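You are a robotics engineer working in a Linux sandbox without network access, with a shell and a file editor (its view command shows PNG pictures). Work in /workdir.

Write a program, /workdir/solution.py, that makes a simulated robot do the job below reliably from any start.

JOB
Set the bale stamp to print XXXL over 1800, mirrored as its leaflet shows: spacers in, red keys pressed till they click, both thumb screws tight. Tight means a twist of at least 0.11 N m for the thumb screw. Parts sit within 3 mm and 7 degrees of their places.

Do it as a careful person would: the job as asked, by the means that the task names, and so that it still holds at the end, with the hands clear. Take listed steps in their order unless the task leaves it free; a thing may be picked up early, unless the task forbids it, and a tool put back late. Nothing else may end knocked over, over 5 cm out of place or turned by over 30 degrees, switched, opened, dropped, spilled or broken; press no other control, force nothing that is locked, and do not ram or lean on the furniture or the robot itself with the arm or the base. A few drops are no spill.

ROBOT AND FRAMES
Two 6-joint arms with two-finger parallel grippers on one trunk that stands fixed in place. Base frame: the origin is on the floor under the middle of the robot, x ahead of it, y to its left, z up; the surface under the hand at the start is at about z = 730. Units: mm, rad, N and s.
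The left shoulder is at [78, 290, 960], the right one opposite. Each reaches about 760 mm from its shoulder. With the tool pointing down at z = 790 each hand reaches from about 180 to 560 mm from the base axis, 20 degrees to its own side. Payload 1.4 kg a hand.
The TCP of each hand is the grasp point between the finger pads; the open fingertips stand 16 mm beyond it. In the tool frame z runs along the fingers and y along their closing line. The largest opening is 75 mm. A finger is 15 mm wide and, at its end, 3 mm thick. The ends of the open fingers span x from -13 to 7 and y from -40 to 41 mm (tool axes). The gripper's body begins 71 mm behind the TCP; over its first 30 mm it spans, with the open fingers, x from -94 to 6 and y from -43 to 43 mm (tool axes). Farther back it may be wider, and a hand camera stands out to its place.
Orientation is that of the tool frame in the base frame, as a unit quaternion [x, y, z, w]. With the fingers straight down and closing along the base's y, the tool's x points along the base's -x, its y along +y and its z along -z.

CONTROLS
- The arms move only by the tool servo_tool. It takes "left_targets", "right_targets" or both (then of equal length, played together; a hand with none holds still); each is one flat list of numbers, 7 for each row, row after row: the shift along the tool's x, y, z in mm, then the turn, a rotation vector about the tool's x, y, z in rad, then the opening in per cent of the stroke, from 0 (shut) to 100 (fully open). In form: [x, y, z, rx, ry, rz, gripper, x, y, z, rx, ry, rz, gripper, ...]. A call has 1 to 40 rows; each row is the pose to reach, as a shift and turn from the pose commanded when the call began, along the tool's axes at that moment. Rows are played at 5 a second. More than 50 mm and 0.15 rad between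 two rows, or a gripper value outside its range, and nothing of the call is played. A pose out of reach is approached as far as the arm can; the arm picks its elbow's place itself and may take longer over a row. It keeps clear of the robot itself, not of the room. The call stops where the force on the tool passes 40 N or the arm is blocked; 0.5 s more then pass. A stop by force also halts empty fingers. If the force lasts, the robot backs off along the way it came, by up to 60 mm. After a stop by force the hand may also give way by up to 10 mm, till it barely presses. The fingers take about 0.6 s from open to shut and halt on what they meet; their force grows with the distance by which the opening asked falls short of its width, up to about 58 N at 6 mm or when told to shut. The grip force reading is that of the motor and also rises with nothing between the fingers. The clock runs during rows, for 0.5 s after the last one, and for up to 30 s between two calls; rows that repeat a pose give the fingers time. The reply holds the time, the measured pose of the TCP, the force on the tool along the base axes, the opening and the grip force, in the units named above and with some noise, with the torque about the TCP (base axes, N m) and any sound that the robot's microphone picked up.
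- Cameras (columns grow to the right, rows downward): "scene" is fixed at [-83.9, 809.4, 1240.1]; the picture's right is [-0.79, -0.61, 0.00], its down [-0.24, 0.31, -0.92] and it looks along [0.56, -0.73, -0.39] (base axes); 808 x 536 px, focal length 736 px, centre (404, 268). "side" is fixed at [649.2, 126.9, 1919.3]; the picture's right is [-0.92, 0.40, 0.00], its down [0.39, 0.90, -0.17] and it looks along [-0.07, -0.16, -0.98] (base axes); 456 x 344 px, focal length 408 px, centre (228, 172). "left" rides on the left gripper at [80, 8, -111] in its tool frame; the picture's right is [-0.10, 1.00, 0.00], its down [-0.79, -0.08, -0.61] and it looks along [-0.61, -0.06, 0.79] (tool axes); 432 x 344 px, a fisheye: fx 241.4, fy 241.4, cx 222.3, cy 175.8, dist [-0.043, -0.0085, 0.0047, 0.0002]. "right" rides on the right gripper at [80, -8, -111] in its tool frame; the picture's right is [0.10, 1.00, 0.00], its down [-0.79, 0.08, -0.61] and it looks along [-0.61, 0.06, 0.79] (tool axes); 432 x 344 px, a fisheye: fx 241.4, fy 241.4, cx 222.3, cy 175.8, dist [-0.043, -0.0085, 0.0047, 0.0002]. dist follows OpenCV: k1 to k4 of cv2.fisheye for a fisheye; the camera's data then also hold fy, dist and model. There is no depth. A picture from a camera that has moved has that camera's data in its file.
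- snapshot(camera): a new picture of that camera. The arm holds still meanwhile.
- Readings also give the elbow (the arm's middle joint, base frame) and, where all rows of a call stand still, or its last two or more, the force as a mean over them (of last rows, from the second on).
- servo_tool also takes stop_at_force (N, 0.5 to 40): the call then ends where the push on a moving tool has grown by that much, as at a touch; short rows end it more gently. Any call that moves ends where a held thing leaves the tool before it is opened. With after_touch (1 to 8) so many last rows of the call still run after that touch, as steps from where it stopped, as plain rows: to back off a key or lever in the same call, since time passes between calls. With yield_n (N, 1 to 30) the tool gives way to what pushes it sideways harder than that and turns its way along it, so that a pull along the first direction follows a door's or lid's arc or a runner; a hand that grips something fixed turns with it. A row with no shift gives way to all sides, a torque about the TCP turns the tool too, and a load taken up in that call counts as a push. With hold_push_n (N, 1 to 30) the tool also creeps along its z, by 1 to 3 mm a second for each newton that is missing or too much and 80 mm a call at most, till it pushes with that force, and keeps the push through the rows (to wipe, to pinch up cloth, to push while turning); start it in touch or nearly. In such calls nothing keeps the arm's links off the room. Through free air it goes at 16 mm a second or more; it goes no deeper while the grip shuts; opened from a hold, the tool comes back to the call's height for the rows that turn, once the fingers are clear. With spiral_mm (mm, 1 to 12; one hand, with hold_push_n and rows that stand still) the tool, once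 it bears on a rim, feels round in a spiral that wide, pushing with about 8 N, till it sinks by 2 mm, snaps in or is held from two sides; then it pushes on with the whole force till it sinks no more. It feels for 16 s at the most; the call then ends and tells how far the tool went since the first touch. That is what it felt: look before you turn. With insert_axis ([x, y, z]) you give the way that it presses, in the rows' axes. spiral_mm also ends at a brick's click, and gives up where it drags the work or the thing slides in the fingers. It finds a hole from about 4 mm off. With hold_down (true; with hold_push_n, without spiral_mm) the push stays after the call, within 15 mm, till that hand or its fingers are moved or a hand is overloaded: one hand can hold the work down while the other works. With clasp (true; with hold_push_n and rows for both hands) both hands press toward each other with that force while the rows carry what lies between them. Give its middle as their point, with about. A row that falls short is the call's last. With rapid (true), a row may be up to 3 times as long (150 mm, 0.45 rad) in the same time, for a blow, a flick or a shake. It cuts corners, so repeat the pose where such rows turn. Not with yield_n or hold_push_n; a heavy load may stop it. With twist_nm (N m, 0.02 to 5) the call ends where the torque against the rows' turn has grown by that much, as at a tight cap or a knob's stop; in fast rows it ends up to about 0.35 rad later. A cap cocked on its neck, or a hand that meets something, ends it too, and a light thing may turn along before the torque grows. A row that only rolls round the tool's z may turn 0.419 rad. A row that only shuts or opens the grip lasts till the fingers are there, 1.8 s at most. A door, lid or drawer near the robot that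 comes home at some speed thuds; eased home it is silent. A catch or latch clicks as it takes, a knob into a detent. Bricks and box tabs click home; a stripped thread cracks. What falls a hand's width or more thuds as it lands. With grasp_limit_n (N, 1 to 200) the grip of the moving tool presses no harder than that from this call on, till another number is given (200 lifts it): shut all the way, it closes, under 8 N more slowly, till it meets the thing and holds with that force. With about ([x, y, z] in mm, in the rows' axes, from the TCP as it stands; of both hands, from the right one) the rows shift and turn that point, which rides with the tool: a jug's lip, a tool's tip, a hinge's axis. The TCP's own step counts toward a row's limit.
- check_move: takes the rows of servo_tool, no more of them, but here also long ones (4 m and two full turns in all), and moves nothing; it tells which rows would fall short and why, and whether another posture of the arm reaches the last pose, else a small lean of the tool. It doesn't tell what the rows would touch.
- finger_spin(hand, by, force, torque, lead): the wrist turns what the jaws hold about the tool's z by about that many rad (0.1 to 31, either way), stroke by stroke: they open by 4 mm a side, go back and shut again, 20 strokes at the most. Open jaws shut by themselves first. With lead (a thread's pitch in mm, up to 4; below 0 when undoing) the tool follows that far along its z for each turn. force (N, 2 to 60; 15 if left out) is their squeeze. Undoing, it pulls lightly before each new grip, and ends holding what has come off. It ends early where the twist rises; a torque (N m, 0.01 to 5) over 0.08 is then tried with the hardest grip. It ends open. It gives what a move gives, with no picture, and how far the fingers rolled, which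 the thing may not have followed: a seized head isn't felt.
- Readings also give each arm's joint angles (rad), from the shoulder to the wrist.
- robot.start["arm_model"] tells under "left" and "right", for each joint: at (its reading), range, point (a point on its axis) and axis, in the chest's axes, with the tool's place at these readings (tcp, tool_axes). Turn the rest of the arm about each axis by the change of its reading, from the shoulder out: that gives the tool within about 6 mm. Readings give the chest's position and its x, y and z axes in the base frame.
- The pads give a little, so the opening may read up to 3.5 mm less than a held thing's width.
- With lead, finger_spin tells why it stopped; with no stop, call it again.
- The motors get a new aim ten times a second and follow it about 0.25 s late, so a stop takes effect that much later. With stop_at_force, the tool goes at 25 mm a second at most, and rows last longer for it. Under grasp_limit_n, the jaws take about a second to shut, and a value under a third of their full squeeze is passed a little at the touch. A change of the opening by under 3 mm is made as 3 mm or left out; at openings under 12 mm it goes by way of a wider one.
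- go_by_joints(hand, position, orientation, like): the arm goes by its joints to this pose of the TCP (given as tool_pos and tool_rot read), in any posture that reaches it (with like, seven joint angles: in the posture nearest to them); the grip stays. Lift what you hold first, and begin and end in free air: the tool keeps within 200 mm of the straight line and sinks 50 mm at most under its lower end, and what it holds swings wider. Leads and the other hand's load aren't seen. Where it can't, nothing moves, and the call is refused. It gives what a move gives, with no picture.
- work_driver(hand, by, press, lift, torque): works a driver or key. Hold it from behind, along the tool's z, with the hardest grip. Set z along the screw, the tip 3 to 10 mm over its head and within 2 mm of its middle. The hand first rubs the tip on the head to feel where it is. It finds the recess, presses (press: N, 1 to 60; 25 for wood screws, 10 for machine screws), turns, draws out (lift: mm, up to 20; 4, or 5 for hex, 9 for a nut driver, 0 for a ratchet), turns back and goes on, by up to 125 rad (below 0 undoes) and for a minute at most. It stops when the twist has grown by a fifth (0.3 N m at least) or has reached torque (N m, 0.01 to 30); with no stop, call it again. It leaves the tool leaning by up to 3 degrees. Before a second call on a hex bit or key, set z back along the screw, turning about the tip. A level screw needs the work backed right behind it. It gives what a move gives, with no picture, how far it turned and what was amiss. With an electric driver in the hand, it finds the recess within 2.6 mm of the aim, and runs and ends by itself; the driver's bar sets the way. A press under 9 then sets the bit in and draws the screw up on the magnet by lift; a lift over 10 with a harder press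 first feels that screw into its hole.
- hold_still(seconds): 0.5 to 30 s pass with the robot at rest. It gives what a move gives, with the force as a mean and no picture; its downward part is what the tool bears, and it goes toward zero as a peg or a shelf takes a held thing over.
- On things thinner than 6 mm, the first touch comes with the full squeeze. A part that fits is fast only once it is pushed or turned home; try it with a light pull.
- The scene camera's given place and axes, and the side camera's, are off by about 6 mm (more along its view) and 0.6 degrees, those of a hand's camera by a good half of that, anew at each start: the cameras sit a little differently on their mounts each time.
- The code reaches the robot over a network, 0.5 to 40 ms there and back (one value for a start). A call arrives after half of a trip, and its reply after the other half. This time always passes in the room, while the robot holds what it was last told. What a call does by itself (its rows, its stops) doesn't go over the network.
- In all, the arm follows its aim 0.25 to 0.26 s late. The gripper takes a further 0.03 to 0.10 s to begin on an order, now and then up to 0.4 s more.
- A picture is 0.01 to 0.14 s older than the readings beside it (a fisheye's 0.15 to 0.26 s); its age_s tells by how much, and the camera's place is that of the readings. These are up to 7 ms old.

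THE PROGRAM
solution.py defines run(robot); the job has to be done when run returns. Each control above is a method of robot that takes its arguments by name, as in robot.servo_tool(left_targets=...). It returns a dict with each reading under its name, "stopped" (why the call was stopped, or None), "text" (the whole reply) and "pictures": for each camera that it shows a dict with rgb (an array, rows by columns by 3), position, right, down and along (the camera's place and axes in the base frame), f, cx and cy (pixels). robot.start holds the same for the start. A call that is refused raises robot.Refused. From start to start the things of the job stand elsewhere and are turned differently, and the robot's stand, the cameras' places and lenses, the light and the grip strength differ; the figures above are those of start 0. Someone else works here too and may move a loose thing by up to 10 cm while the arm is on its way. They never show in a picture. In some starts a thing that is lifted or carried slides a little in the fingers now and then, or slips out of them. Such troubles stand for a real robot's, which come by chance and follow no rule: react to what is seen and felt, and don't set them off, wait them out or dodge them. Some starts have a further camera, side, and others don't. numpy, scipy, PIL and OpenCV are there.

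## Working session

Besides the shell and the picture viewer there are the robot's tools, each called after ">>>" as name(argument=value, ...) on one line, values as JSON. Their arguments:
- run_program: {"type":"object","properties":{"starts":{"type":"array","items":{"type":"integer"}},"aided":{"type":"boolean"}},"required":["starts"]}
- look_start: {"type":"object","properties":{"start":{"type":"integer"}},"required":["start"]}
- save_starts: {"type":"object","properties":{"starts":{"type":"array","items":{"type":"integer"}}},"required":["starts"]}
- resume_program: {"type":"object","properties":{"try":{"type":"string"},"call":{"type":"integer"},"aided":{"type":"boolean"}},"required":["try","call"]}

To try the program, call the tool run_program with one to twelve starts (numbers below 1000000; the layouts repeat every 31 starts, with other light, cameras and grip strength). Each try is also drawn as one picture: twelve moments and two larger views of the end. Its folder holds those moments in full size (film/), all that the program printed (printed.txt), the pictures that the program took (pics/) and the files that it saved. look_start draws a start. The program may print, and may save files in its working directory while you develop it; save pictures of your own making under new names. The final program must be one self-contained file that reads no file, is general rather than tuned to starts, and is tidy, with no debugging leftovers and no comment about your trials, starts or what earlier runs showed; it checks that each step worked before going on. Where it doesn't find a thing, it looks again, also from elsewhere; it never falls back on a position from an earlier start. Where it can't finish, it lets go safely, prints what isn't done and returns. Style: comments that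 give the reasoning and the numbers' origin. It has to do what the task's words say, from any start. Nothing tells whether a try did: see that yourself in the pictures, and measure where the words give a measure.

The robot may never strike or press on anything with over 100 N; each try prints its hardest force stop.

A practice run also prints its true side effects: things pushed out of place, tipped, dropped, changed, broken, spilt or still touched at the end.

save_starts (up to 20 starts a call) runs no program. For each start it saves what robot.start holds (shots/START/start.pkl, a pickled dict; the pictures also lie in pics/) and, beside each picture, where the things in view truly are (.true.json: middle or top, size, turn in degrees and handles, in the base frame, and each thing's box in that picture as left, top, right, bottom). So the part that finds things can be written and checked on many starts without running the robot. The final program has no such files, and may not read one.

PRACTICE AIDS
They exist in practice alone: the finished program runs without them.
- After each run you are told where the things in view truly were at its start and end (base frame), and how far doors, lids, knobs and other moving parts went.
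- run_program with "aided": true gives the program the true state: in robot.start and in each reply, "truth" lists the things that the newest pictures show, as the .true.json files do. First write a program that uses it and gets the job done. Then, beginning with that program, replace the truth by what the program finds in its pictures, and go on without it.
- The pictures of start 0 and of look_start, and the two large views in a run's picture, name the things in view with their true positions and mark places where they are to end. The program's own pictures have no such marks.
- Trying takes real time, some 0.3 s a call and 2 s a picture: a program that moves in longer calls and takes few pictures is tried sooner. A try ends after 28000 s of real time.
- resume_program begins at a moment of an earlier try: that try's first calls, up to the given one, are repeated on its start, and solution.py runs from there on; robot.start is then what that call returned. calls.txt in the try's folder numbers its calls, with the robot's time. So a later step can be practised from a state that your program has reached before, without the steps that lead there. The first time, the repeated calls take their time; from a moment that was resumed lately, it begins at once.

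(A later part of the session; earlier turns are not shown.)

>>> run_program(starts=[21,17,18,28,16,23,15,6], aided=true)

```text
start 21: the program ran to its end; ended at 316 s after 105 calls; force stops 0; side effects: none; picture: runs/013_start21/film.png
truly, at the start (base frame, mm): letter x type middle [328.0, 230.0, 752.0], turned -94.0 degrees; letter x type middle [563.0, 340.0, 741.0], turned -178.0 degrees; letter x type middle [613.0, 188.0, 752.0], turned -168.0 degrees; letter l type middle [401.0, 202.0, 752.0], turned 140.0 degrees; spacer block middle [669.0, -37.0, 738.0], turned -119.0 degrees; figure one type middle [433.0, 131.0, 752.0], turned -139.0 degrees; figure eight type middle [441.0, 341.0, 740.0], turned -171.0 degrees; figure nought type middle [497.0, 356.0, 741.0], turned 138.0 degrees; figure nought type middle [290.0, -12.0, 742.0], turned -133.0 degrees; spacer block middle [459.0, -286.0, 750.0], turned -75.0 degrees; locking key middle [628.0, -280.0, 751.0], turned -22.0 degrees; locking key middle [678.0, -157.0, 737.0], turned -138.0 degrees; thumb screw middle [438.0, -142.0, 751.0], turned 111.0 degrees; thumb screw middle [624.0, -95.0, 751.0], turned 106.0 degrees; figure seven type middle [370.0, 126.0, 752.0], turned -85.0 degrees; letter m type middle [435.0, 64.0, 752.0], turned -95.0 degrees
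truly, at the end (base frame, mm): letter x type middle [328.0, 230.0, 752.0], turned -94.0 degrees; letter x type middle [613.0, 188.0, 752.0], turned -168.0 degrees; letter l type middle [401.0, 202.0, 752.0], turned 140.0 degrees; spacer block middle [669.0, -37.0, 738.0], turned -119.0 degrees; figure one type middle [433.0, 131.0, 752.0], turned -139.0 degrees; figure eight type middle [441.0, 341.0, 740.0], turned -171.0 degrees; figure nought type middle [290.0, -12.0, 742.0], turned -133.0 degrees; spacer block middle [459.0, -286.0, 750.0], turned -75.0 degrees; locking key middle [628.0, -280.0, 751.0], turned -22.0 degrees; locking key middle [678.0, -157.0, 737.0], turned -138.0 degrees; thumb screw middle [438.0, -142.0, 751.0], turned 111.0 degrees; thumb screw middle [624.0, -95.0, 751.0], turned 106.0 degrees; thread reel middle [465.0, -380.0, 757.0], turned 90.0 degrees; spare label bundle middle [385.0, -378.0, 742.0], turned -84.0 degrees; small square tray middle [420.0, -490.0, 741.0], turned -90.0 degrees; folded yellow t-shirt middle [625.0, -449.0, 761.0], turned -89.0 degrees
171 14

start 17: the program ran to its end; ended at 285 s after 92 calls; force stops 0; side effects: none; picture: runs/013_start17/film.png
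truly, at the start (base frame, mm): letter x type middle [531.0, 151.0, 752.0], turned -115.0 degrees; letter x type middle [390.0, 397.0, 752.0], turned -35.0 degrees; letter x type middle [369.0, 346.0, 752.0], turned 8.0 degrees; letter l type middle [318.0, 451.0, 741.0], turned 179.0 degrees; spacer block middle [192.0, 66.0, 741.0], turned -104.0 degrees; figure one type middle [235.0, 327.0, 752.0], turned 79.0 degrees; figure eight type middle [190.0, 277.0, 740.0], turned -31.0 degrees; figure nought type middle [473.0, 226.0, 752.0], turned 101.0 degrees; figure nought type middle [494.0, 374.0, 752.0], turned -42.0 degrees; spacer block middle [236.0, -142.0, 750.0], turned 42.0 degrees; locking key middle [192.0, -78.0, 741.0], turned -112.0 degrees; locking key middle [206.0, 10.0, 741.0], turned 70.0 degrees; thumb screw middle [301.0, 50.0, 751.0], turned -60.0 degrees; thumb screw middle [561.0, -26.0, 741.0], turned -178.0 degrees; figure seven type middle [270.0, 226.0, 752.0], turned -85.0 degrees; letter m type middle [335.0, 164.0, 752.0], turned -95.0 degrees
truly, at the end (base frame, mm): letter x type middle [531.0, 151.0, 752.0], turned -115.0 degrees; letter x type middle [390.0, 397.0, 752.0], turned -34.0 degrees; letter x type middle [298.0, 373.0, 752.0], turned 8.0 degrees; letter l type middle [318.0, 451.0, 741.0], turned 179.0 degrees; spacer block middle [192.0, 66.0, 741.0], turned -104.0 degrees; figure one type middle [235.0, 327.0, 752.0], turned 79.0 degrees; figure eight type middle [190.0, 277.0, 740.0], turned -31.0 degrees; figure nought type middle [473.0, 226.0, 752.0], turned 101.0 degrees; figure nought type middle [494.0, 374.0, 752.0], turned -42.0 degrees; spacer block middle [236.0, -142.0, 750.0], turned 42.0 degrees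; locking key middle [192.0, -78.0, 741.0], turned -112.0 degrees; locking key middle [206.0, 10.0, 741.0], turned 70.0 degrees; thumb screw middle [301.0, 50.0, 751.0], turned -60.0 degrees; thumb screw middle [561.0, -26.0, 741.0], turned -178.0 degrees; thread reel middle [365.0, -280.0, 757.0], turned 90.0 degrees; spare label bundle middle [285.0, -278.0, 742.0], turned -84.0 degrees
165 13

start 18: the program ran to its end; ended at 261 s after 87 calls; force stops 0; side effects: none; picture: runs/013_start18/film.png
truly, at the start (base frame, mm): letter x type middle [398.0, 437.0, 741.0], turned 123.0 degrees; letter x type middle [429.0, 354.0, 752.0], turned -119.0 degrees; letter x type middle [364.0, 210.0, 752.0], turned -4.0 degrees; letter l type middle [322.0, -31.0, 752.0], turned -132.0 degrees; spacer block middle [284.0, 237.0, 750.0], turned -178.0 degrees; figure one type middle [320.0, 374.0, 752.0], turned 49.0 degrees; figure eight type middle [338.0, 79.0, 752.0], turned -150.0 degrees; figure nought type middle [361.0, 441.0, 741.0], turned 9.0 degrees; figure nought type middle [349.0, 271.0, 752.0], turned 100.0 degrees; spacer block middle [283.0, 70.0, 750.0], turned 167.0 degrees; locking key middle [390.0, 50.0, 751.0], turned 26.0 degrees; locking key middle [519.0, -115.0, 751.0], turned 72.0 degrees; thumb screw middle [610.0, -46.0, 738.0], turned 97.0 degrees; thumb screw middle [343.0, -131.0, 751.0], turned 130.0 degrees; figure seven type middle [320.0, 226.0, 752.0], turned -85.0 degrees; spare label bundle middle [335.0, -278.0, 742.0], turned -84.0 degrees
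truly, at the end (base frame, mm): letter x type middle [398.0, 437.0, 741.0], turned 123.0 degrees; letter x type middle [429.0, 354.0, 752.0], turned -119.0 degrees; letter x type middle [420.0, 271.0, 752.0], turned -2.0 degrees; letter l type middle [322.0, -31.0, 752.0], turned -132.0 degrees; spacer block middle [284.0, 237.0, 750.0], turned -178.0 degrees; figure one type middle [320.0, 374.0, 752.0], turned 49.0 degrees; figure eight type middle [338.0, 79.0, 752.0], turned -150.0 degrees; figure nought type middle [361.0, 441.0, 741.0], turned 9.0 degrees; figure nought type middle [349.0, 271.0, 752.0], turned 100.0 degrees; spacer block middle [283.0, 70.0, 750.0], turned 167.0 degrees; locking key middle [390.0, 50.0, 751.0], turned 26.0 degrees; locking key middle [519.0, -115.0, 751.0], turned 72.0 degrees; thumb screw middle [610.0, -46.0, 738.0], turned 97.0 degrees; thumb screw middle [343.0, -131.0, 751.0], turned 130.0 degrees; spare label bundle middle [335.0, -278.0, 742.0], turned -84.0 degrees; thread reel middle [415.0, -280.0, 757.0], turned 90.0 degrees
144 12

start 28: the program ran to its end; ended at 242 s after 80 calls; force stops 0; side effects: none; picture: runs/013_start28/film.png
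truly, at the start (base frame, mm): letter x type middle [446.0, 126.0, 752.0], turned 143.0 degrees; letter x type middle [196.0, 110.0, 741.0], turned -76.0 degrees; letter x type middle [362.0, 130.0, 752.0], turned 9.0 degrees; letter l type middle [230.0, 190.0, 752.0], turned -95.0 degrees; spacer block middle [245.0, -244.0, 750.0], turned -120.0 degrees; figure one type middle [325.0, -140.0, 752.0], turned -84.0 degrees; figure eight type middle [261.0, 247.0, 752.0], turned -133.0 degrees; figure nought type middle [296.0, 25.0, 752.0], turned 95.0 degrees; figure nought type middle [322.0, 249.0, 752.0], turned 165.0 degrees; spacer block middle [229.0, -138.0, 750.0], turned -114.0 degrees; locking key middle [365.0, -153.0, 751.0], turned -63.0 degrees; locking key middle [323.0, 67.0, 751.0], turned 118.0 degrees; thumb screw middle [593.0, -202.0, 741.0], turned 94.0 degrees; thumb screw middle [243.0, -49.0, 751.0], turned 29.0 degrees; blue work board middle [385.0, -50.0, 742.0], turned -90.0 degrees; letter m type middle [335.0, 14.0, 752.0], turned -95.0 degrees
truly, at the end (base frame, mm): letter x type middle [446.0, 126.0, 752.0], turned 143.0 degrees; letter x type middle [196.0, 110.0, 741.0], turned -76.0 degrees; letter x type middle [362.0, 130.0, 752.0], turned 9.0 degrees; letter l type middle [230.0, 190.0, 752.0], turned -95.0 degrees; spacer block middle [245.0, -244.0, 750.0], turned -120.0 degrees; figure one type middle [325.0, -140.0, 752.0], turned -84.0 degrees; figure eight type middle [261.0, 247.0, 752.0], turned -133.0 degrees; figure nought type middle [296.0, 25.0, 752.0], turned 95.0 degrees; figure nought type middle [322.0, 249.0, 752.0], turned 165.0 degrees; spacer block middle [229.0, -138.0, 750.0], turned -114.0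 degrees; locking key middle [365.0, -153.0, 751.0], turned -63.0 degrees; locking key middle [323.0, 67.0, 751.0], turned 118.0 degrees; thumb screw middle [593.0, -202.0, 741.0], turned 94.0 degrees; thumb screw middle [243.0, -49.0, 751.0], turned 29.0 degrees; spare label bundle middle [285.0, -428.0, 742.0], turned -84.0 degrees; thread reel middle [365.0, -430.0, 757.0], turned 90.0 degrees
132 11

start 16: the program ran to its end; ended at 253 s after 81 calls; force stops 0; side effects: none; picture: runs/013_start16/film.png
truly, at the start (base frame, mm): letter x type middle [347.0, 206.0, 752.0], turned -9.0 degrees; letter x type middle [456.0, 287.0, 752.0], turned -86.0 degrees; letter x type middle [338.0, -71.0, 752.0], turned 7.0 degrees; letter l type middle [327.0, 147.0, 752.0], turned 119.0 degrees; spacer block middle [538.0, -297.0, 750.0], turned -135.0 degrees; figure one type middle [395.0, 19.0, 752.0], turned -139.0 degrees; figure eight type middle [327.0, -169.0, 752.0], turned -53.0 degrees; figure nought type middle [444.0, -60.0, 752.0], turned 61.0 degrees; figure nought type middle [559.0, 204.0, 752.0], turned -44.0 degrees; spacer block middle [406.0, -136.0, 750.0], turned -108.0 degrees; locking key middle [620.0, -130.0, 751.0], turned -16.0 degrees; locking key middle [671.0, -69.0, 737.0], turned 166.0 degrees; thumb screw middle [443.0, -296.0, 751.0], turned 119.0 degrees; thumb screw middle [666.0, -217.0, 742.0], turned -87.0 degrees; figure seven type middle [370.0, 126.0, 752.0], turned -85.0 degrees; letter m type middle [435.0, 64.0, 752.0], turned -95.0 degrees
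truly, at the end (base frame, mm): letter x type middle [347.0, 206.0, 752.0], turned -9.0 degrees; letter x type middle [456.0, 287.0, 752.0], turned -86.0 degrees; letter x type middle [338.0, -71.0, 752.0], turned 7.0 degrees; letter l type middle [327.0, 147.0, 752.0], turned 119.0 degrees; spacer block middle [538.0, -297.0, 750.0], turned -135.0 degrees; figure one type middle [395.0, 19.0, 752.0], turned -139.0 degrees; figure eight type middle [327.0, -169.0, 752.0], turned -53.0 degrees; figure nought type middle [444.0, -60.0, 752.0], turned 61.0 degrees; figure nought type middle [559.0, 204.0, 752.0], turned -44.0 degrees; spacer block middle [406.0, -136.0, 750.0], turned -108.0 degrees; locking key middle [620.0, -130.0, 751.0], turned -16.0 degrees; locking key middle [671.0, -69.0, 737.0], turned 166.0 degrees; thumb screw middle [443.0, -296.0, 751.0], turned 119.0 degrees; thumb screw middle [666.0, -217.0, 742.0], turned -87.0 degrees; thread reel middle [465.0, -380.0, 757.0], turned 90.0 degrees; folded yellow t-shirt middle [625.0, -450.0, 761.0], turned -89.0 degrees
141 11

start 23: the program ran to its end; ended at 209 s after 75 calls; force stops 0; side effects: none; picture: runs/013_start23/film.png
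truly, at the start (base frame, mm): letter x type middle [523.0, 409.0, 742.0], turned 98.0 degrees; letter x type middle [482.0, 239.0, 752.0], turned -27.0 degrees; letter x type middle [586.0, 267.0, 752.0], turned -106.0 degrees; letter l type middle [482.0, -181.0, 752.0], turned -59.0 degrees; spacer block middle [401.0, -160.0, 750.0], turned 90.0 degrees; figure one type middle [296.0, 139.0, 741.0], turned 73.0 degrees; figure eight type middle [529.0, 318.0, 752.0], turned 134.0 degrees; figure nought type middle [424.0, -3.0, 752.0], turned -140.0 degrees; figure nought type middle [627.0, 112.0, 752.0], turned -113.0 degrees; spacer block middle [512.0, 175.0, 750.0], turned -80.0 degrees; locking key middle [328.0, -151.0, 751.0], turned 101.0 degrees; locking key middle [433.0, -210.0, 751.0], turned -73.0 degrees; thumb screw middle [560.0, -160.0, 751.0], turned 31.0 degrees; thumb screw middle [465.0, -266.0, 751.0], turned -83.0 degrees; figure seven type middle [370.0, 176.0, 752.0], turned -85.0 degrees; letter m type middle [435.0, 114.0, 752.0], turned -95.0 degrees
truly, at the end (base frame, mm): letter x type middle [523.0, 409.0, 742.0], turned 98.0 degrees; letter x type middle [482.0, 239.0, 752.0], turned -27.0 degrees; letter x type middle [594.0, 174.0, 752.0], turned -99.0 degrees; letter l type middle [482.0, -181.0, 752.0], turned -59.0 degrees; spacer block middle [401.0, -160.0, 750.0], turned 90.0 degrees; figure one type middle [296.0, 139.0, 741.0], turned 73.0 degrees; figure eight type middle [529.0, 318.0, 752.0], turned 134.0 degrees; figure nought type middle [424.0, -3.0, 752.0], turned -140.0 degrees; figure nought type middle [627.0, 112.0, 752.0], turned -113.0 degrees; spacer block middle [512.0, 175.0, 750.0], turned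 -80.0 degrees; locking key middle [328.0, -151.0, 751.0], turned 101.0 degrees; locking key middle [433.0, -210.0, 751.0], turned -73.0 degrees; thumb screw middle [560.0, -160.0, 751.0], turned 31.0 degrees; thumb screw middle [465.0, -266.0, 751.0], turned -83.0 degrees; thread reel middle [465.0, -330.0, 757.0], turned 90.0 degrees; spare label bundle middle [385.0, -328.0, 742.0], turned -84.0 degrees
123 11

start 15: the program ran to its end; ended at 229 s after 77 calls; force stops 0; side effects: none; picture: runs/013_start15/film.png
truly, at the start (base frame, mm): letter x type middle [538.0, 340.0, 752.0], turned -171.0 degrees; letter x type middle [461.0, -4.0, 752.0], turned -172.0 degrees; letter x type middle [351.0, 110.0, 742.0], turned 84.0 degrees; letter l type middle [491.0, 350.0, 752.0], turned 29.0 degrees; spacer block middle [425.0, -131.0, 750.0], turned 73.0 degrees; figure one type middle [432.0, 383.0, 737.0], turned 90.0 degrees; figure eight type middle [439.0, 287.0, 752.0], turned -7.0 degrees; figure nought type middle [432.0, 329.0, 752.0], turned -127.0 degrees; figure nought type middle [500.0, 68.0, 752.0], turned 103.0 degrees; spacer block middle [672.0, -192.0, 750.0], turned 16.0 degrees; locking key middle [717.0, 14.0, 737.0], turned -104.0 degrees; locking key middle [465.0, -82.0, 751.0], turned 103.0 degrees; thumb screw middle [511.0, -206.0, 751.0], turned 47.0 degrees; thumb screw middle [423.0, 65.0, 751.0], turned 127.0 degrees; spare label bundle middle [435.0, -328.0, 742.0], turned -84.0 degrees; small square tray middle [470.0, -440.0, 741.0], turned -90.0 degrees
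truly, at the end (base frame, mm): letter x type middle [538.0, 340.0, 752.0], turned -171.0 degrees; letter x type middle [461.0, -4.0, 752.0], turned -172.0 degrees; letter x type middle [351.0, 110.0, 742.0], turned 84.0 degrees; letter l type middle [491.0, 350.0, 752.0], turned 29.0 degrees; spacer block middle [425.0, -131.0, 750.0], turned 73.0 degrees; figure one type middle [432.0, 383.0, 737.0], turned 90.0 degrees; figure eight type middle [439.0, 287.0, 752.0], turned -7.0 degrees; figure nought type middle [432.0, 329.0, 752.0], turned -127.0 degrees; figure nought type middle [500.0, 68.0, 752.0], turned 103.0 degrees; spacer block middle [672.0, -192.0, 750.0], turned 16.0 degrees; locking key middle [717.0, 14.0, 737.0], turned -104.0 degrees; locking key middle [465.0, -82.0, 751.0], turned 103.0 degrees; thumb screw middle [511.0, -206.0, 751.0], turned 47.0 degrees; thumb screw middle [423.0, 65.0, 751.0], turned 127.0 degrees; thread reel middle [515.0, -330.0, 757.0], turned 90.0 degrees; spare label bundle middle [435.0, -328.0, 742.0], turned -84.0 degrees
122 11

start 6: the program ran to its end; ended at 225 s after 73 calls; force stops 0; side effects: none; picture: runs/013_start6/film.png
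truly, at the start (base frame, mm): letter x type middle [330.0, 0.0, 752.0], turned 39.0 degrees; letter x type middle [349.0, -41.0, 752.0], turned 172.0 degrees; letter x type middle [410.0, -54.0, 752.0], turned 152.0 degrees; letter l type middle [630.0, 274.0, 741.0], turned 148.0 degrees; spacer block middle [488.0, 168.0, 750.0], turned -126.0 degrees; figure one type middle [716.0, 89.0, 752.0], turned -9.0 degrees; figure eight type middle [660.0, 159.0, 752.0], turned -6.0 degrees; figure nought type middle [638.0, 37.0, 752.0], turned 160.0 degrees; figure nought type middle [617.0, 211.0, 752.0], turned 157.0 degrees; spacer block middle [319.0, -117.0, 750.0], turned 1.0 degrees; locking key middle [258.0, -278.0, 751.0], turned 38.0 degrees; locking key middle [219.0, -185.0, 751.0], turned -9.0 degrees; thumb screw middle [448.0, -313.0, 751.0], turned -117.0 degrees; thumb screw middle [201.0, -112.0, 751.0], turned -74.0 degrees; blue work board middle [484.0, -60.0, 742.0], turned -135.0 degrees; thread reel middle [201.0, -315.0, 757.0], turned 45.0 degrees
truly, at the end (base frame, mm): letter x type middle [330.0, 0.0, 752.0], turned 39.0 degrees; letter x type middle [349.0, -41.0, 752.0], turned 172.0 degrees; letter x type middle [410.0, -54.0, 752.0], turned 152.0 degrees; letter l type middle [630.0, 274.0, 741.0], turned 148.0 degrees; spacer block middle [488.0, 168.0, 750.0], turned -126.0 degrees; figure one type middle [716.0, 89.0, 752.0], turned -9.0 degrees; figure eight type middle [660.0, 159.0, 752.0], turned -6.0 degrees; figure nought type middle [638.0, 37.0, 752.0], turned 160.0 degrees; figure nought type middle [617.0, 211.0, 752.0], turned 157.0 degrees; spacer block middle [319.0, -117.0, 750.0], turned 1.0 degrees; locking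 key middle [258.0, -278.0, 751.0], turned 38.0 degrees; locking key middle [219.0, -185.0, 751.0], turned -9.0 degrees; thumb screw middle [448.0, -313.0, 751.0], turned -117.0 degrees; thumb screw middle [201.0, -112.0, 751.0], turned -74.0 degrees; thread reel middle [201.0, -315.0, 757.0], turned 45.0 degrees; spare label bundle middle [146.0, -257.0, 742.0], turned -129.0 degrees
131 10
```

```bash
cd /workdir; head -30 runs/*_start21/out.txt; wc -l runs/013*/out.txt
```

```text
look 0 l tour [ 2.64 -4.83  4.06] 0.85 0.00 None 
look 1 l tour [-5.14 -0.02 -2.34] 0.79 0.00 None 
look 2 l tour [0.82 4.03 0.57] 0.56 0.00 None 
look 3 l tour [-2.65  0.71  1.43] 0.87 0.00 None 
look 4 l tour [ 1.32 -5.13 -4.65] 0.53 0.00 None 
look 5 l tour [-3.02 -0.75 -0.42] 0.87 0.00 None 
look 6 r tour [ 8.    6.   -1.86] 0.62 0.00 None 
look 7 r tour [-0.89 -1.35 -0.7 ] 0.79 0.00 None 
look 8 r tour [-1.01 -1.06  1.13] 0.64 0.00 None 
look 9 r tour [-1.02 -1.17 -0.22] 0.78 0.00 None 
look 10 r tour [-0.2  -1.41 -1.14] 0.82 0.00 None 
look 11 r tour [ 0.39 -0.08 -0.29] 0.83 0.00 None 
look 12 l figure nought type [1.61 0.44 1.02] 0.88 0.44 [-1.26 59.38 -0.69] 
look 13 l figure nought type [0.25 0.09 0.57] 0.68 0.51 [-2.02 58.89 -0.3 ] 
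look 14 l figure nought type [ 0.62 -0.4   0.31] 0.76 0.00 [-2.02 58.89 -0.3 ] 
look 15 l figure nought type [-0.61 -0.04  0.28] 0.73 0.00 [-2.02 58.89 -0.3 ] 
look 16 l figure eight type [0.54 0.72 0.64] 0.60 0.73 [-1.28 59.76  0.01] 
look 17 l figure eight type [-0.07  0.45  0.35] 0.88 0.76 [-1.09 58.42 -0.24] 
look 18 l figure eight type [ 0.32 -0.29 -0.35] 0.79 0.00 [-1.09 58.42 -0.24] 
look 19 l figure eight type [0.87 0.75 0.25] 0.82 0.69 [-1.87 58.9  -0.79] 
look 20 l letter x type [ 0.56 -0.42 -0.41] 0.78 0.65 [-2.54 59.01 -0.63] 
look 21 l letter x type [0.37 0.22 0.08] 0.71 0.00 [-2.54 59.01 -0.63] 
look 22 l letter x type [ 0.06 -0.35 -1.2 ] 0.79 0.00 [-2.54 59.01 -0.63] 
look 23 l letter x type [ 0.07 -0.19 -0.84] 0.80 0.00 [-2.54 59.01 -0.63] 
look 24 l letter x type [ 0.11 -0.35  0.66] 0.84 0.00 [-2.54 59.01 -0.63] 
look 25 l letter l type [0.3  0.47 0.47] 0.91 0.80 [-0.68 59.71  0.17] 
look 26 l letter x type [ 0.69 -1.15 -0.44] 0.71 0.82 [-0.79 60.02 -0.02] 
look 27 l figure one type [-0.24  0.44  0.4 ] 0.86 0.78 [-0.48 59.61 -0.06] 
look 28 l figure seven type [0.4  0.08 0.17] 0.79 0.88 [-0.95 59.28 -0.17] 
look 29 l letter m type [0.31 0.7  0.94] 0.81 0.78 [-0.44 59.69  0.15] 
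   34 runs/013_start15/out.txt
   34 runs/013_start16/out.txt
   40 runs/013_start17/out.txt
   37 runs/013_start18/out.txt
   46 runs/013_start21/out.txt
   34 runs/013_start23/out.txt
   34 runs/013_start28/out.txt
   31 runs/013_start6/out.txt
  290 total
```

```bash
cd /workdir && ls -la . src && cat mk.sh && wc -l src/*.py && cat src/a_geom.py src/b_view.py
```

```text
.:
total 612
drwxr-xr-x  8 agent agent   4096 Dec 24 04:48 .
drwxr-xr-x 22 root  root    4096 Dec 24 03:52 ..
-rw-r--r--  1 agent agent 229059 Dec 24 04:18 cal20.pkl
-rw-r--r--  1 agent agent 229039 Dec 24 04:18 cal22.pkl
-rw-r--r--  1 agent agent   1113 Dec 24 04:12 dev.py
-rw-r--r--  1 agent agent   1488 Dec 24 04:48 dry.py
-rw-r--r--  1 agent agent   2594 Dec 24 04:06 fit0.pkl
-rw-r--r--  1 agent agent   6219 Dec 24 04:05 fit0.py
-rw-r--r--  1 agent agent    779 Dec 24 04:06 fit1.py
-rw-r--r--  1 agent agent   1046 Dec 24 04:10 fit2.py
-rw-r--r--  1 agent agent   1001 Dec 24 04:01 kin0.py
-rw-r--r--  1 agent agent    348 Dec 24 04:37 lv.py
-rwxr-xr-x  1 agent agent    119 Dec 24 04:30 mk.sh
-rw-r--r--  1 agent agent    695 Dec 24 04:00 mont.py
-rw-r--r--  1 agent agent      0 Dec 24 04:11 out.txt
drwxr-xr-x  2 agent agent   4096 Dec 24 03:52 pics
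drwxr-xr-x 23 agent agent   4096 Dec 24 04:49 runs
drwxr-xr-x 42 agent agent   4096 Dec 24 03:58 shots
-rw-r--r--  1 agent agent  44536 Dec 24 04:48 solution.py
drwxr-xr-x  2 agent agent   4096 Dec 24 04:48 src
drwxr-xr-x  3 agent agent   4096 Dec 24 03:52 start0
-rw-r--r--  1 agent agent    468 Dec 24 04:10 t1.py
-rw-r--r--  1 agent agent    909 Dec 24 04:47 t10.py
-rw-r--r--  1 agent agent   1138 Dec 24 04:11 t2.py
-rw-r--r--  1 agent agent   2545 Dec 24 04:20 t3.py
-rw-r--r--  1 agent agent    593 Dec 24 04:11 t4.py
-rw-r--r--  1 agent agent   1196 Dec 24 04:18 t5.py
-rw-r--r--  1 agent agent   1626 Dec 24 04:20 t6.py
-rw-r--r--  1 agent agent    739 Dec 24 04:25 t7.py
-rw-r--r--  1 agent agent    707 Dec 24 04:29 t8.py
-rw-r--r--  1 agent agent    846 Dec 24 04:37 t9.py
-rw-r--r--  1 agent agent    281 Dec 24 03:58 tr.py
drwxr-xr-x  2 agent agent   4096 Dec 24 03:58 v

src:
total 96
drwxr-xr-x 2 agent agent 4096 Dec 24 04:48 .
drwxr-xr-x 8 agent agent 4096 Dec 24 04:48 ..
-rw-r--r-- 1 agent agent 5801 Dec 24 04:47 a_geom.py
-rw-r--r-- 1 agent agent 8881 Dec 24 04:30 b_view.py
-rw-r--r-- 1 agent agent 3788 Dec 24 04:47 c_hand.py
-rw-r--r-- 1 agent agent 7363 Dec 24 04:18 d_bench.py
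-rw-r--r-- 1 agent agent 9285 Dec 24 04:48 f_arm.py
-rw-r--r-- 1 agent agent 1691 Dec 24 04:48 g_room.py
-rw-r--r-- 1 agent agent 5207 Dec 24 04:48 h_bench.py
-rw-r--r-- 1 agent agent 1152 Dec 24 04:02 x2.py
-rw-r--r-- 1 agent agent  941 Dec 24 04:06 x3.py
-rw-r--r-- 1 agent agent 1013 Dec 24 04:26 x4.py
-rw-r--r-- 1 agent agent 1470 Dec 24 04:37 x5.py
-rw-r--r-- 1 agent agent  807 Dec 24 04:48 x6.py
-rw-r--r-- 1 agent agent 4183 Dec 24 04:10 x_base.py
-rw-r--r-- 1 agent agent 1713 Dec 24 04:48 x_dev.py
#!/bin/bash
# builds solution.py from the library and an experiment
cd /workdir; cat src/[a-w]_*.py "$@" > solution.py
  174 src/a_geom.py
  179 src/b_view.py
   71 src/c_hand.py
  145 src/d_bench.py
  187 src/f_arm.py
   39 src/g_room.py
  106 src/h_bench.py
   22 src/x2.py
   17 src/x3.py
   18 src/x4.py
   18 src/x5.py
   11 src/x6.py
   84 src/x_base.py
   30 src/x_dev.py
 1101 total
import itertools

import cv2
import numpy as np
from scipy.spatial.transform import Rotation

# ======================================================================================
# Geometry. A pose is a 4 x 4 matrix; lengths are in mm and angles in rad.
# ======================================================================================

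DEG = np.pi / 180
UP = np.array([0.0, 0.0, 1.0])
inv = np.linalg.inv
norm = np.linalg.norm


def rx(a):
    c, s = np.cos(a), np.sin(a)
    return np.array([[1, 0, 0], [0, c, -s], [0, s, c]])


def ry(a):
    c, s = np.cos(a), np.sin(a)
    return np.array([[c, 0, s], [0, 1, 0], [-s, 0, c]])


def rz(a):
    c, s = np.cos(a), np.sin(a)
    return np.array([[c, -s, 0], [s, c, 0], [0, 0, 1]])


def from_rotvec(v):
    return cv2.Rodrigues(np.asarray(v, float))[0]


def to_rotvec(R):
    return Rotation.from_matrix(R[:3, :3]).as_rotvec()


def pose(position=(0, 0, 0), R=None):
    T = np.eye(4)
    T[:3, 3] = position
    if R is not None:
        T[:3, :3] = R
    return T


def apply(T, points):
    return np.asarray(points, float) @ T[:3, :3].T + T[:3, 3]


def shifted(T, by):
    return pose(T[:3, 3] + by, T[:3, :3])


def nudged(T, x):
    """T shifted by x[:3] and turned about its own origin by x[3:6], in the outer axes."""
    return pose(T[:3, 3] + x[:3], from_rotvec(x[3:6]) @ T[:3, :3])


def slid(T, x):
    """T moved over a level surface: shifted by x[:2] and turned about the vertical by x[2]."""
    return pose(T[:3, 3] + [x[0], x[1], 0], rz(x[2]) @ T[:3, :3])


def gap(A, B):
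    """The six numbers x for which nudged(A, x) is B."""
    return np.r_[B[:3, 3] - A[:3, 3], to_rotvec(B[:3, :3] @ A[:3, :3].T)]


def yaw_of(T):
    return np.arctan2(T[1, 0], T[0, 0])


def wrapped(angle, period=2 * np.pi):
    return (angle + period / 2) % period - period / 2


def unit(v):
    return v / (norm(v, axis=-1, keepdims=True) + 1e-12)


CORNERS = np.array(list(itertools.product((-0.5, 0.5), repeat=3)))


def ray_box(origin, rays, T, size):
    """How many ray lengths from the origin each ray enters the box; infinity for a miss."""
    o = apply(inv(T), origin)
    d = rays @ T[:3, :3] + 1e-12
    a, b = (-0.5 * np.asarray(size) - o) / d, (0.5 * np.asarray(size) - o) / d
    near, far = np.minimum(a, b).max(-1), np.maximum(a, b).min(-1)
    return np.where((near < far) & (near > 0), near, np.inf)


def box_distance(points, T, size):
    """Signed distance of points from a box (negative inside it)."""
    d = np.abs((points - T[:3, 3]) @ T[:3, :3]) - 0.5 * np.asarray(size)
    return norm(np.maximum(d, 0), axis=-1) + np.minimum(d.max(-1), 0)


def slopes(function, x):
    value = function(x)
    return np.stack([function(x + d) - value for d in np.eye(len(x)) * 1e-3], -1) / 1e-3


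def solve(residual, x, steps=4, robust=1.5):
    """Gauss-Newton from x on, where residuals and x alike count in standard deviations.

    Cauchy weights keep residuals well over robust from pulling. Returns x and the
    information (inverse covariance) that the residuals alone give on it.
    """
    for _ in range(steps):
        r, J = residual(x), slopes(residual, x)
        weighted = J.T / (1 + (r / robust) ** 2)
        information = weighted @ J
        x = x - np.linalg.solve(information + np.eye(len(x)), weighted @ r + x)
    return x, information


# ======================================================================================
# Arm kinematics. The lengths and ranges are those of robot.start["arm_model"], which has
# a dummy third joint; the six real joints have a closed-form inverse.
# ======================================================================================

SIDE = {"left": -1, "right": 1}
ARM_ROOT = {"left": np.array([60.0, 300.0, 960.0]), "right": np.array([60.0, -300.0, 960.0])}
SHOULDER_OUT, UPPER_ARM, WRIST_LINK = 20.0, 264.0, 74.0
FOREARM = np.array([-60.0, 0.0, 245.0])
WRIST_TO_TCP = np.array([44.0, 0.0, 166.3])
JOINT_LOW = np.array([-2.583, -1.536, 0.035, -1.536, 0.035, -2.059])
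JOINT_HIGH = np.array([3.019, 2.059, 3.054, 1.536, 3.107, 2.059])
ELBOW_STRAIGHT = np.arctan2(-FOREARM[0], FOREARM[2])


def forward(hand, q):
    """The TCP's pose in the base frame."""
    s = SIDE[hand]
    R = rz(s * q[0])
    p = ARM_ROOT[hand] + R[:, 0] * SHOULDER_OUT
    R = R @ ry(q[1])
    p = p + R[:, 2] * UPPER_ARM
    R = R @ ry(q[2])
    p = p + R @ FOREARM
    R = R @ ry(q[3])
    p = p + R[:, 2] * WRIST_LINK
    R = R @ rx(s * (q[4] - np.pi / 2)) @ rz(s * q[5])
    return pose(p + R @ WRIST_TO_TCP, R)


def inverse(hand, T):
    """Joint angles (elbow up, limits unchecked) for poses (..., 4, 4) in the base frame.

    Beyond the arm's length the elbow comes out straight.
    """
    s, R = SIDE[hand], T[..., :3, :3]
    x, y, z = np.moveaxis(T[..., :3, 3] - R @ WRIST_TO_TCP - ARM_ROOT[hand], -1, 0)
    swing = np.arctan2(y, x)
    # The tool's axes as seen from the plane that the arm bends in.
    cos, sin = np.cos(swing)[..., None], np.sin(swing)[..., None]
    outward, across = cos * R[..., 0, :] + sin * R[..., 1, :], cos * R[..., 1, :] - sin * R[..., 0, :]
    pitch = np.arctan2(outward[..., 2], R[..., 2, 2]) % (2 * np.pi)
    lean = -np.arcsin(np.clip(across[..., 2], -1, 1))
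    roll = np.arctan2(across[..., 0], across[..., 1])
    out = np.hypot(x, y) - SHOULDER_OUT - WRIST_LINK * np.sin(pitch)
    up = z - WRIST_LINK * np.cos(pitch)
    fore = norm(FOREARM)
    cosine = np.clip((out**2 + up**2 - UPPER_ARM**2 - fore**2) / (2 * UPPER_ARM * fore), -1, 1)
    bend = np.arccos(cosine)
    shoulder = np.arctan2(out, up) - np.arctan2(fore * np.sin(bend), UPPER_ARM + fore * cosine)
    elbow = bend + ELBOW_STRAIGHT
    return np.stack([s * swing, shoulder, elbow, pitch - shoulder - elbow,
                     np.pi / 2 + s * lean, s * roll], -1)


# ======================================================================================
# Pictures
# ======================================================================================

BOARD_COLOUR = np.array([66.0, 94.0, 126.0], np.float32)  # the board's blue in neutral light


def blurred(image, sigma):
    return cv2.GaussianBlur(image, (0, 0), sigma)


def grown(mask, pixels):
    """The mask dilated by so many pixels, or eroded for a negative number."""
    disc = cv2.getStructuringElement(cv2.MORPH_ELLIPSE, (2 * abs(pixels) + 1,) * 2)
    return (cv2.dilate if pixels > 0 else cv2.erode)(mask.astype(np.uint8), disc) > 0


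def sample(image, pixels, order=cv2.INTER_LINEAR):
    """The image's values at an array (..., 2) of pixel places; 0 outside it."""
    shape = pixels.shape[:-1] + image.shape[2:]
    flat = pixels.reshape(-1, 2).astype(np.float32)
    count = len(flat)
    # cv2.remap takes maps of under 32767 a side, so the places are folded into rows.
    folded = np.vstack([flat, np.zeros((256 - count % 256, 2), np.float32)]).reshape(-1, 256, 2)
    values = cv2.remap(image.astype(np.float32, copy=False), folded, None, order)
    return values.reshape((-1,) + image.shape[2:])[:count].reshape(shape)


class View:
    """A picture, its lens, and the camera's pose C (x right, y down, z along the view)."""

    def __init__(self, picture):
        u, _, v = np.linalg.svd(np.c_[picture["right"], picture["down"], picture["along"]])
        self.C = pose(picture["position"], u @ v)
        self.focal = np.array([picture["f"], picture.get("fy", picture["f"])])
        self.centre = np.array([picture["cx"], picture["cy"]])
        self.angles = np.linspace(0, 1.5, 600)
        if picture.get("model") == "fisheye":
            self.radii = self.angles * np.polyval([*picture["dist"][::-1], 1], self.angles**2)
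        else:
            self.radii = np.tan(self.angles)
        # Every camera has its own cast and exposure. The board is the one large blue thing
        # (its blue is over 1.4 times its red), so it serves as the colour card.
        rgb = np.asarray(picture["rgb"], np.float32)
        soft = blurred(rgb, 1.0)
        board = grown((soft[..., 2] > 1.28 * soft[..., 0]) & (soft[..., 2] > 45), -3)
        if board.sum() > 300:
            rgb = rgb * (BOARD_COLOUR / np.median(rgb[board], 0))
        self.rgb = blurred(rgb, 0.6)
        self.grey = self.rgb.mean(2)
        self.blueness = self.rgb[..., 2] - self.rgb[..., 0]
        self.blue = blurred(self.rgb[..., 2] - 1.5 * self.rgb[..., 0], 0.7) > 0
        # A fisheye leaves the picture's corners black.
        self.free = ~grown(grown(soft.max(2) < 9, -3), 7)
        self.free[[0, 1, -2, -1]] = self.free[:, [0, 1, -2, -1]] = False

    def project(self, points, C=None):
        C = self.C if C is None else C
        c = (points - C[:3, 3]) @ C[:3, :3]
        aside = np.hypot(c[..., 0], c[..., 1]) + 1e-9
        radius = np.interp(np.arctan2(aside, c[..., 2]), self.angles, self.radii)
        return self.centre + self.focal * c[..., :2] * (radius / aside)[..., None]

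    def rays(self, pixels):
        xy = (np.asarray(pixels, float) - self.centre) / self.focal
        radius = norm(xy, axis=-1, keepdims=True) + 1e-9
        angle = np.interp(radius, self.radii, self.angles)
        return np.concatenate([xy / radius * np.sin(angle), np.cos(angle)], -1) @ self.C[:3, :3].T

    def on_level(self, pixels, z):
        """Where the pixels' rays meet the level z."""
        rays, eye = self.rays(pixels), self.C[:3, 3]
        return eye + rays * ((z - eye[2]) / np.minimum(rays[..., 2:], -1e-3))

    def outline(self, points, C=None):
        """Mask of the convex hull of the points' pixels."""
        hull = cv2.convexHull(np.round(self.project(points, C) * 16).astype(np.int32))
        return cv2.fillConvexPoly(np.zeros(self.free.shape, np.uint8), hull, 1, shift=4) > 0

    def sees(self, points, boxes=()):
        """Which points lie in the free part of the picture with none of the boxes in front."""
        seen = sample(self.free, self.project(points), cv2.INTER_NEAREST) > 0
        eye = self.C[:3, 3]
        for T, size in boxes:
            seen &= ray_box(eye, points - eye, T, np.asarray(size) - 0.3) > 1
        return seen


def cut(corners, piece, closed=True, trim=0.0):
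    """A polyline as an array (n, 2, 3) of straight pieces about so long, less trim at corners."""
    corners = np.asarray(corners, float)
    pieces = []
    for a, b in zip(corners, np.roll(corners, -1, 0) if closed else corners[1:]):
        along = unit(b - a) * trim
        points = np.linspace(a + along, b - along, max(1, round(norm(b - a) / piece)) + 1)
        pieces.append(np.stack([points[:-1], points[1:]], 1))
    return np.vstack(pieces)


def rectangle(x0, x1, y0, y1, z):
    return [(x0, y0, z), (x1, y0, z), (x1, y1, z), (x0, y1, z)]


def circle(centre, radius, count):
    a = np.arange(count) * 2 * np.pi / count
    return np.asarray(centre, float) + radius * np.c_[np.cos(a), np.sin(a), 0 * a]


class Matches:
    """Where pieces of model edges really lie in a picture, sought across their projections.

    The image is averaged along each piece, which lifts faint lines out of the grain. kind is
    "line" (a bright line), "step" (any step) or "inside" (the image is higher on the left of
    the piece, which is the inside of an anticlockwise outline). reach is the search's range
    in pixels, full the response that earns a match its full weight, and noise its standard
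    error in pixels. A wide search keeps three candidates a piece, for consensus() to choose.
    """

    def __init__(self, view, C, pieces, image, kind, reach, full, noise, masked=True):
        self.view, self.noise, self.sought = view, noise, len(pieces)
        along = np.linspace(0.05, 0.95, 9)[None, :, None]
        pixels = view.project(pieces[:, :1] * (1 - along) + pieces[:, 1:] * along, C)
        tangent = unit(pixels[:, -1] - pixels[:, 0])
        normal = np.c_[tangent[:, 1], -tangent[:, 0]]
        offsets = np.arange(-reach - 1, reach + 1.1, 0.5)
        places = pixels[:, None] + normal[:, None, None] * offsets[None, :, None, None]
        profile = sample(image, places, cv2.INTER_CUBIC).mean(2)
        response = profile[:, 1:-1] if kind == "line" else profile[:, 2:] - profile[:, :-2]
        if kind == "step":
            response = np.abs(response) if response.ndim == 2 else norm(response, axis=2)
        before, middle, after = response[:, :-2], response[:, 1:-1], response[:, 2:]
        peaks = middle * ((middle >= before) & (middle > after))
        if masked:
            peaks = peaks * sample(view.free, places[:, 2:-2, 4])
        column = np.argsort(-peaks, 1)[:, :3 if reach > 4 else 1]
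        piece = np.indices(column.shape)[0]
        strong = peaks[piece, column] > 0.2 * full
        at = (piece[strong], column[strong])
        offset = offsets[at[1] + 2] + 0.25 * (before[at] - after[at]) / (
            before[at] - 2 * middle[at] + after[at])
        self.weight = np.minimum(1.25 * peaks[at] / full - 0.25, 1)
        self.points, self.normal = pieces.mean(1)[at[0]], normal[at[0]]
        self.found = pixels[at[0], 4] + self.normal * offset[:, None]

    def errors(self, C):
        """Pixel errors with the camera at C in the frame that the pieces were given in."""
        return ((self.view.project(self.points, C) - self.found) * self.normal).sum(1)

    def residual(self, C):
        return self.errors(C) * self.weight / self.noise

    def support(self, C, within=0.7):
        """The summed weight of the matches that agree with C."""
        return self.weight[np.abs(self.errors(C)) < within].sum()


def consensus(errors, weight, count, tolerance, tries=150):
    """The x (count numbers, each 0 +- 1) that brings the most weight within the tolerance.

    Each try draws matches one after the other, each among those that its earlier ones still
    allow, and takes them in by a Kalman step; the try that most matches agree with wins.
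    """
    rng = np.random.default_rng(0)
    start = errors(np.zeros(count))
    J = slopes(errors, np.zeros(count))
    x, P = np.zeros((tries, count)), np.tile(np.eye(count), (tries, 1, 1))
    spread = np.tile((J**2).sum(1) + (tolerance / 2) ** 2, (tries, 1))
    each = np.arange(tries)
    for _ in range(2 * count if len(start) else 0):
        error = start + x @ J.T
        k = np.argmax(2 * np.log(weight) - error**2 / (2 * spread) + rng.gumbel(size=error.shape), 1)
        gain = (P @ J[k][..., None])[..., 0] / np.sqrt(spread[each, k])[:, None]
        x -= gain * (error[each, k] / np.sqrt(spread[each, k]))[:, None]
        P -= gain[:, :, None] * gain[:, None]
        spread -= (gain @ J.T) ** 2
    agreed = np.exp(-0.5 * ((start + x @ J.T) / tolerance) ** 2) @ weight
    return x[np.argmax(agreed - 0.25 * (x**2).sum(1))]
```

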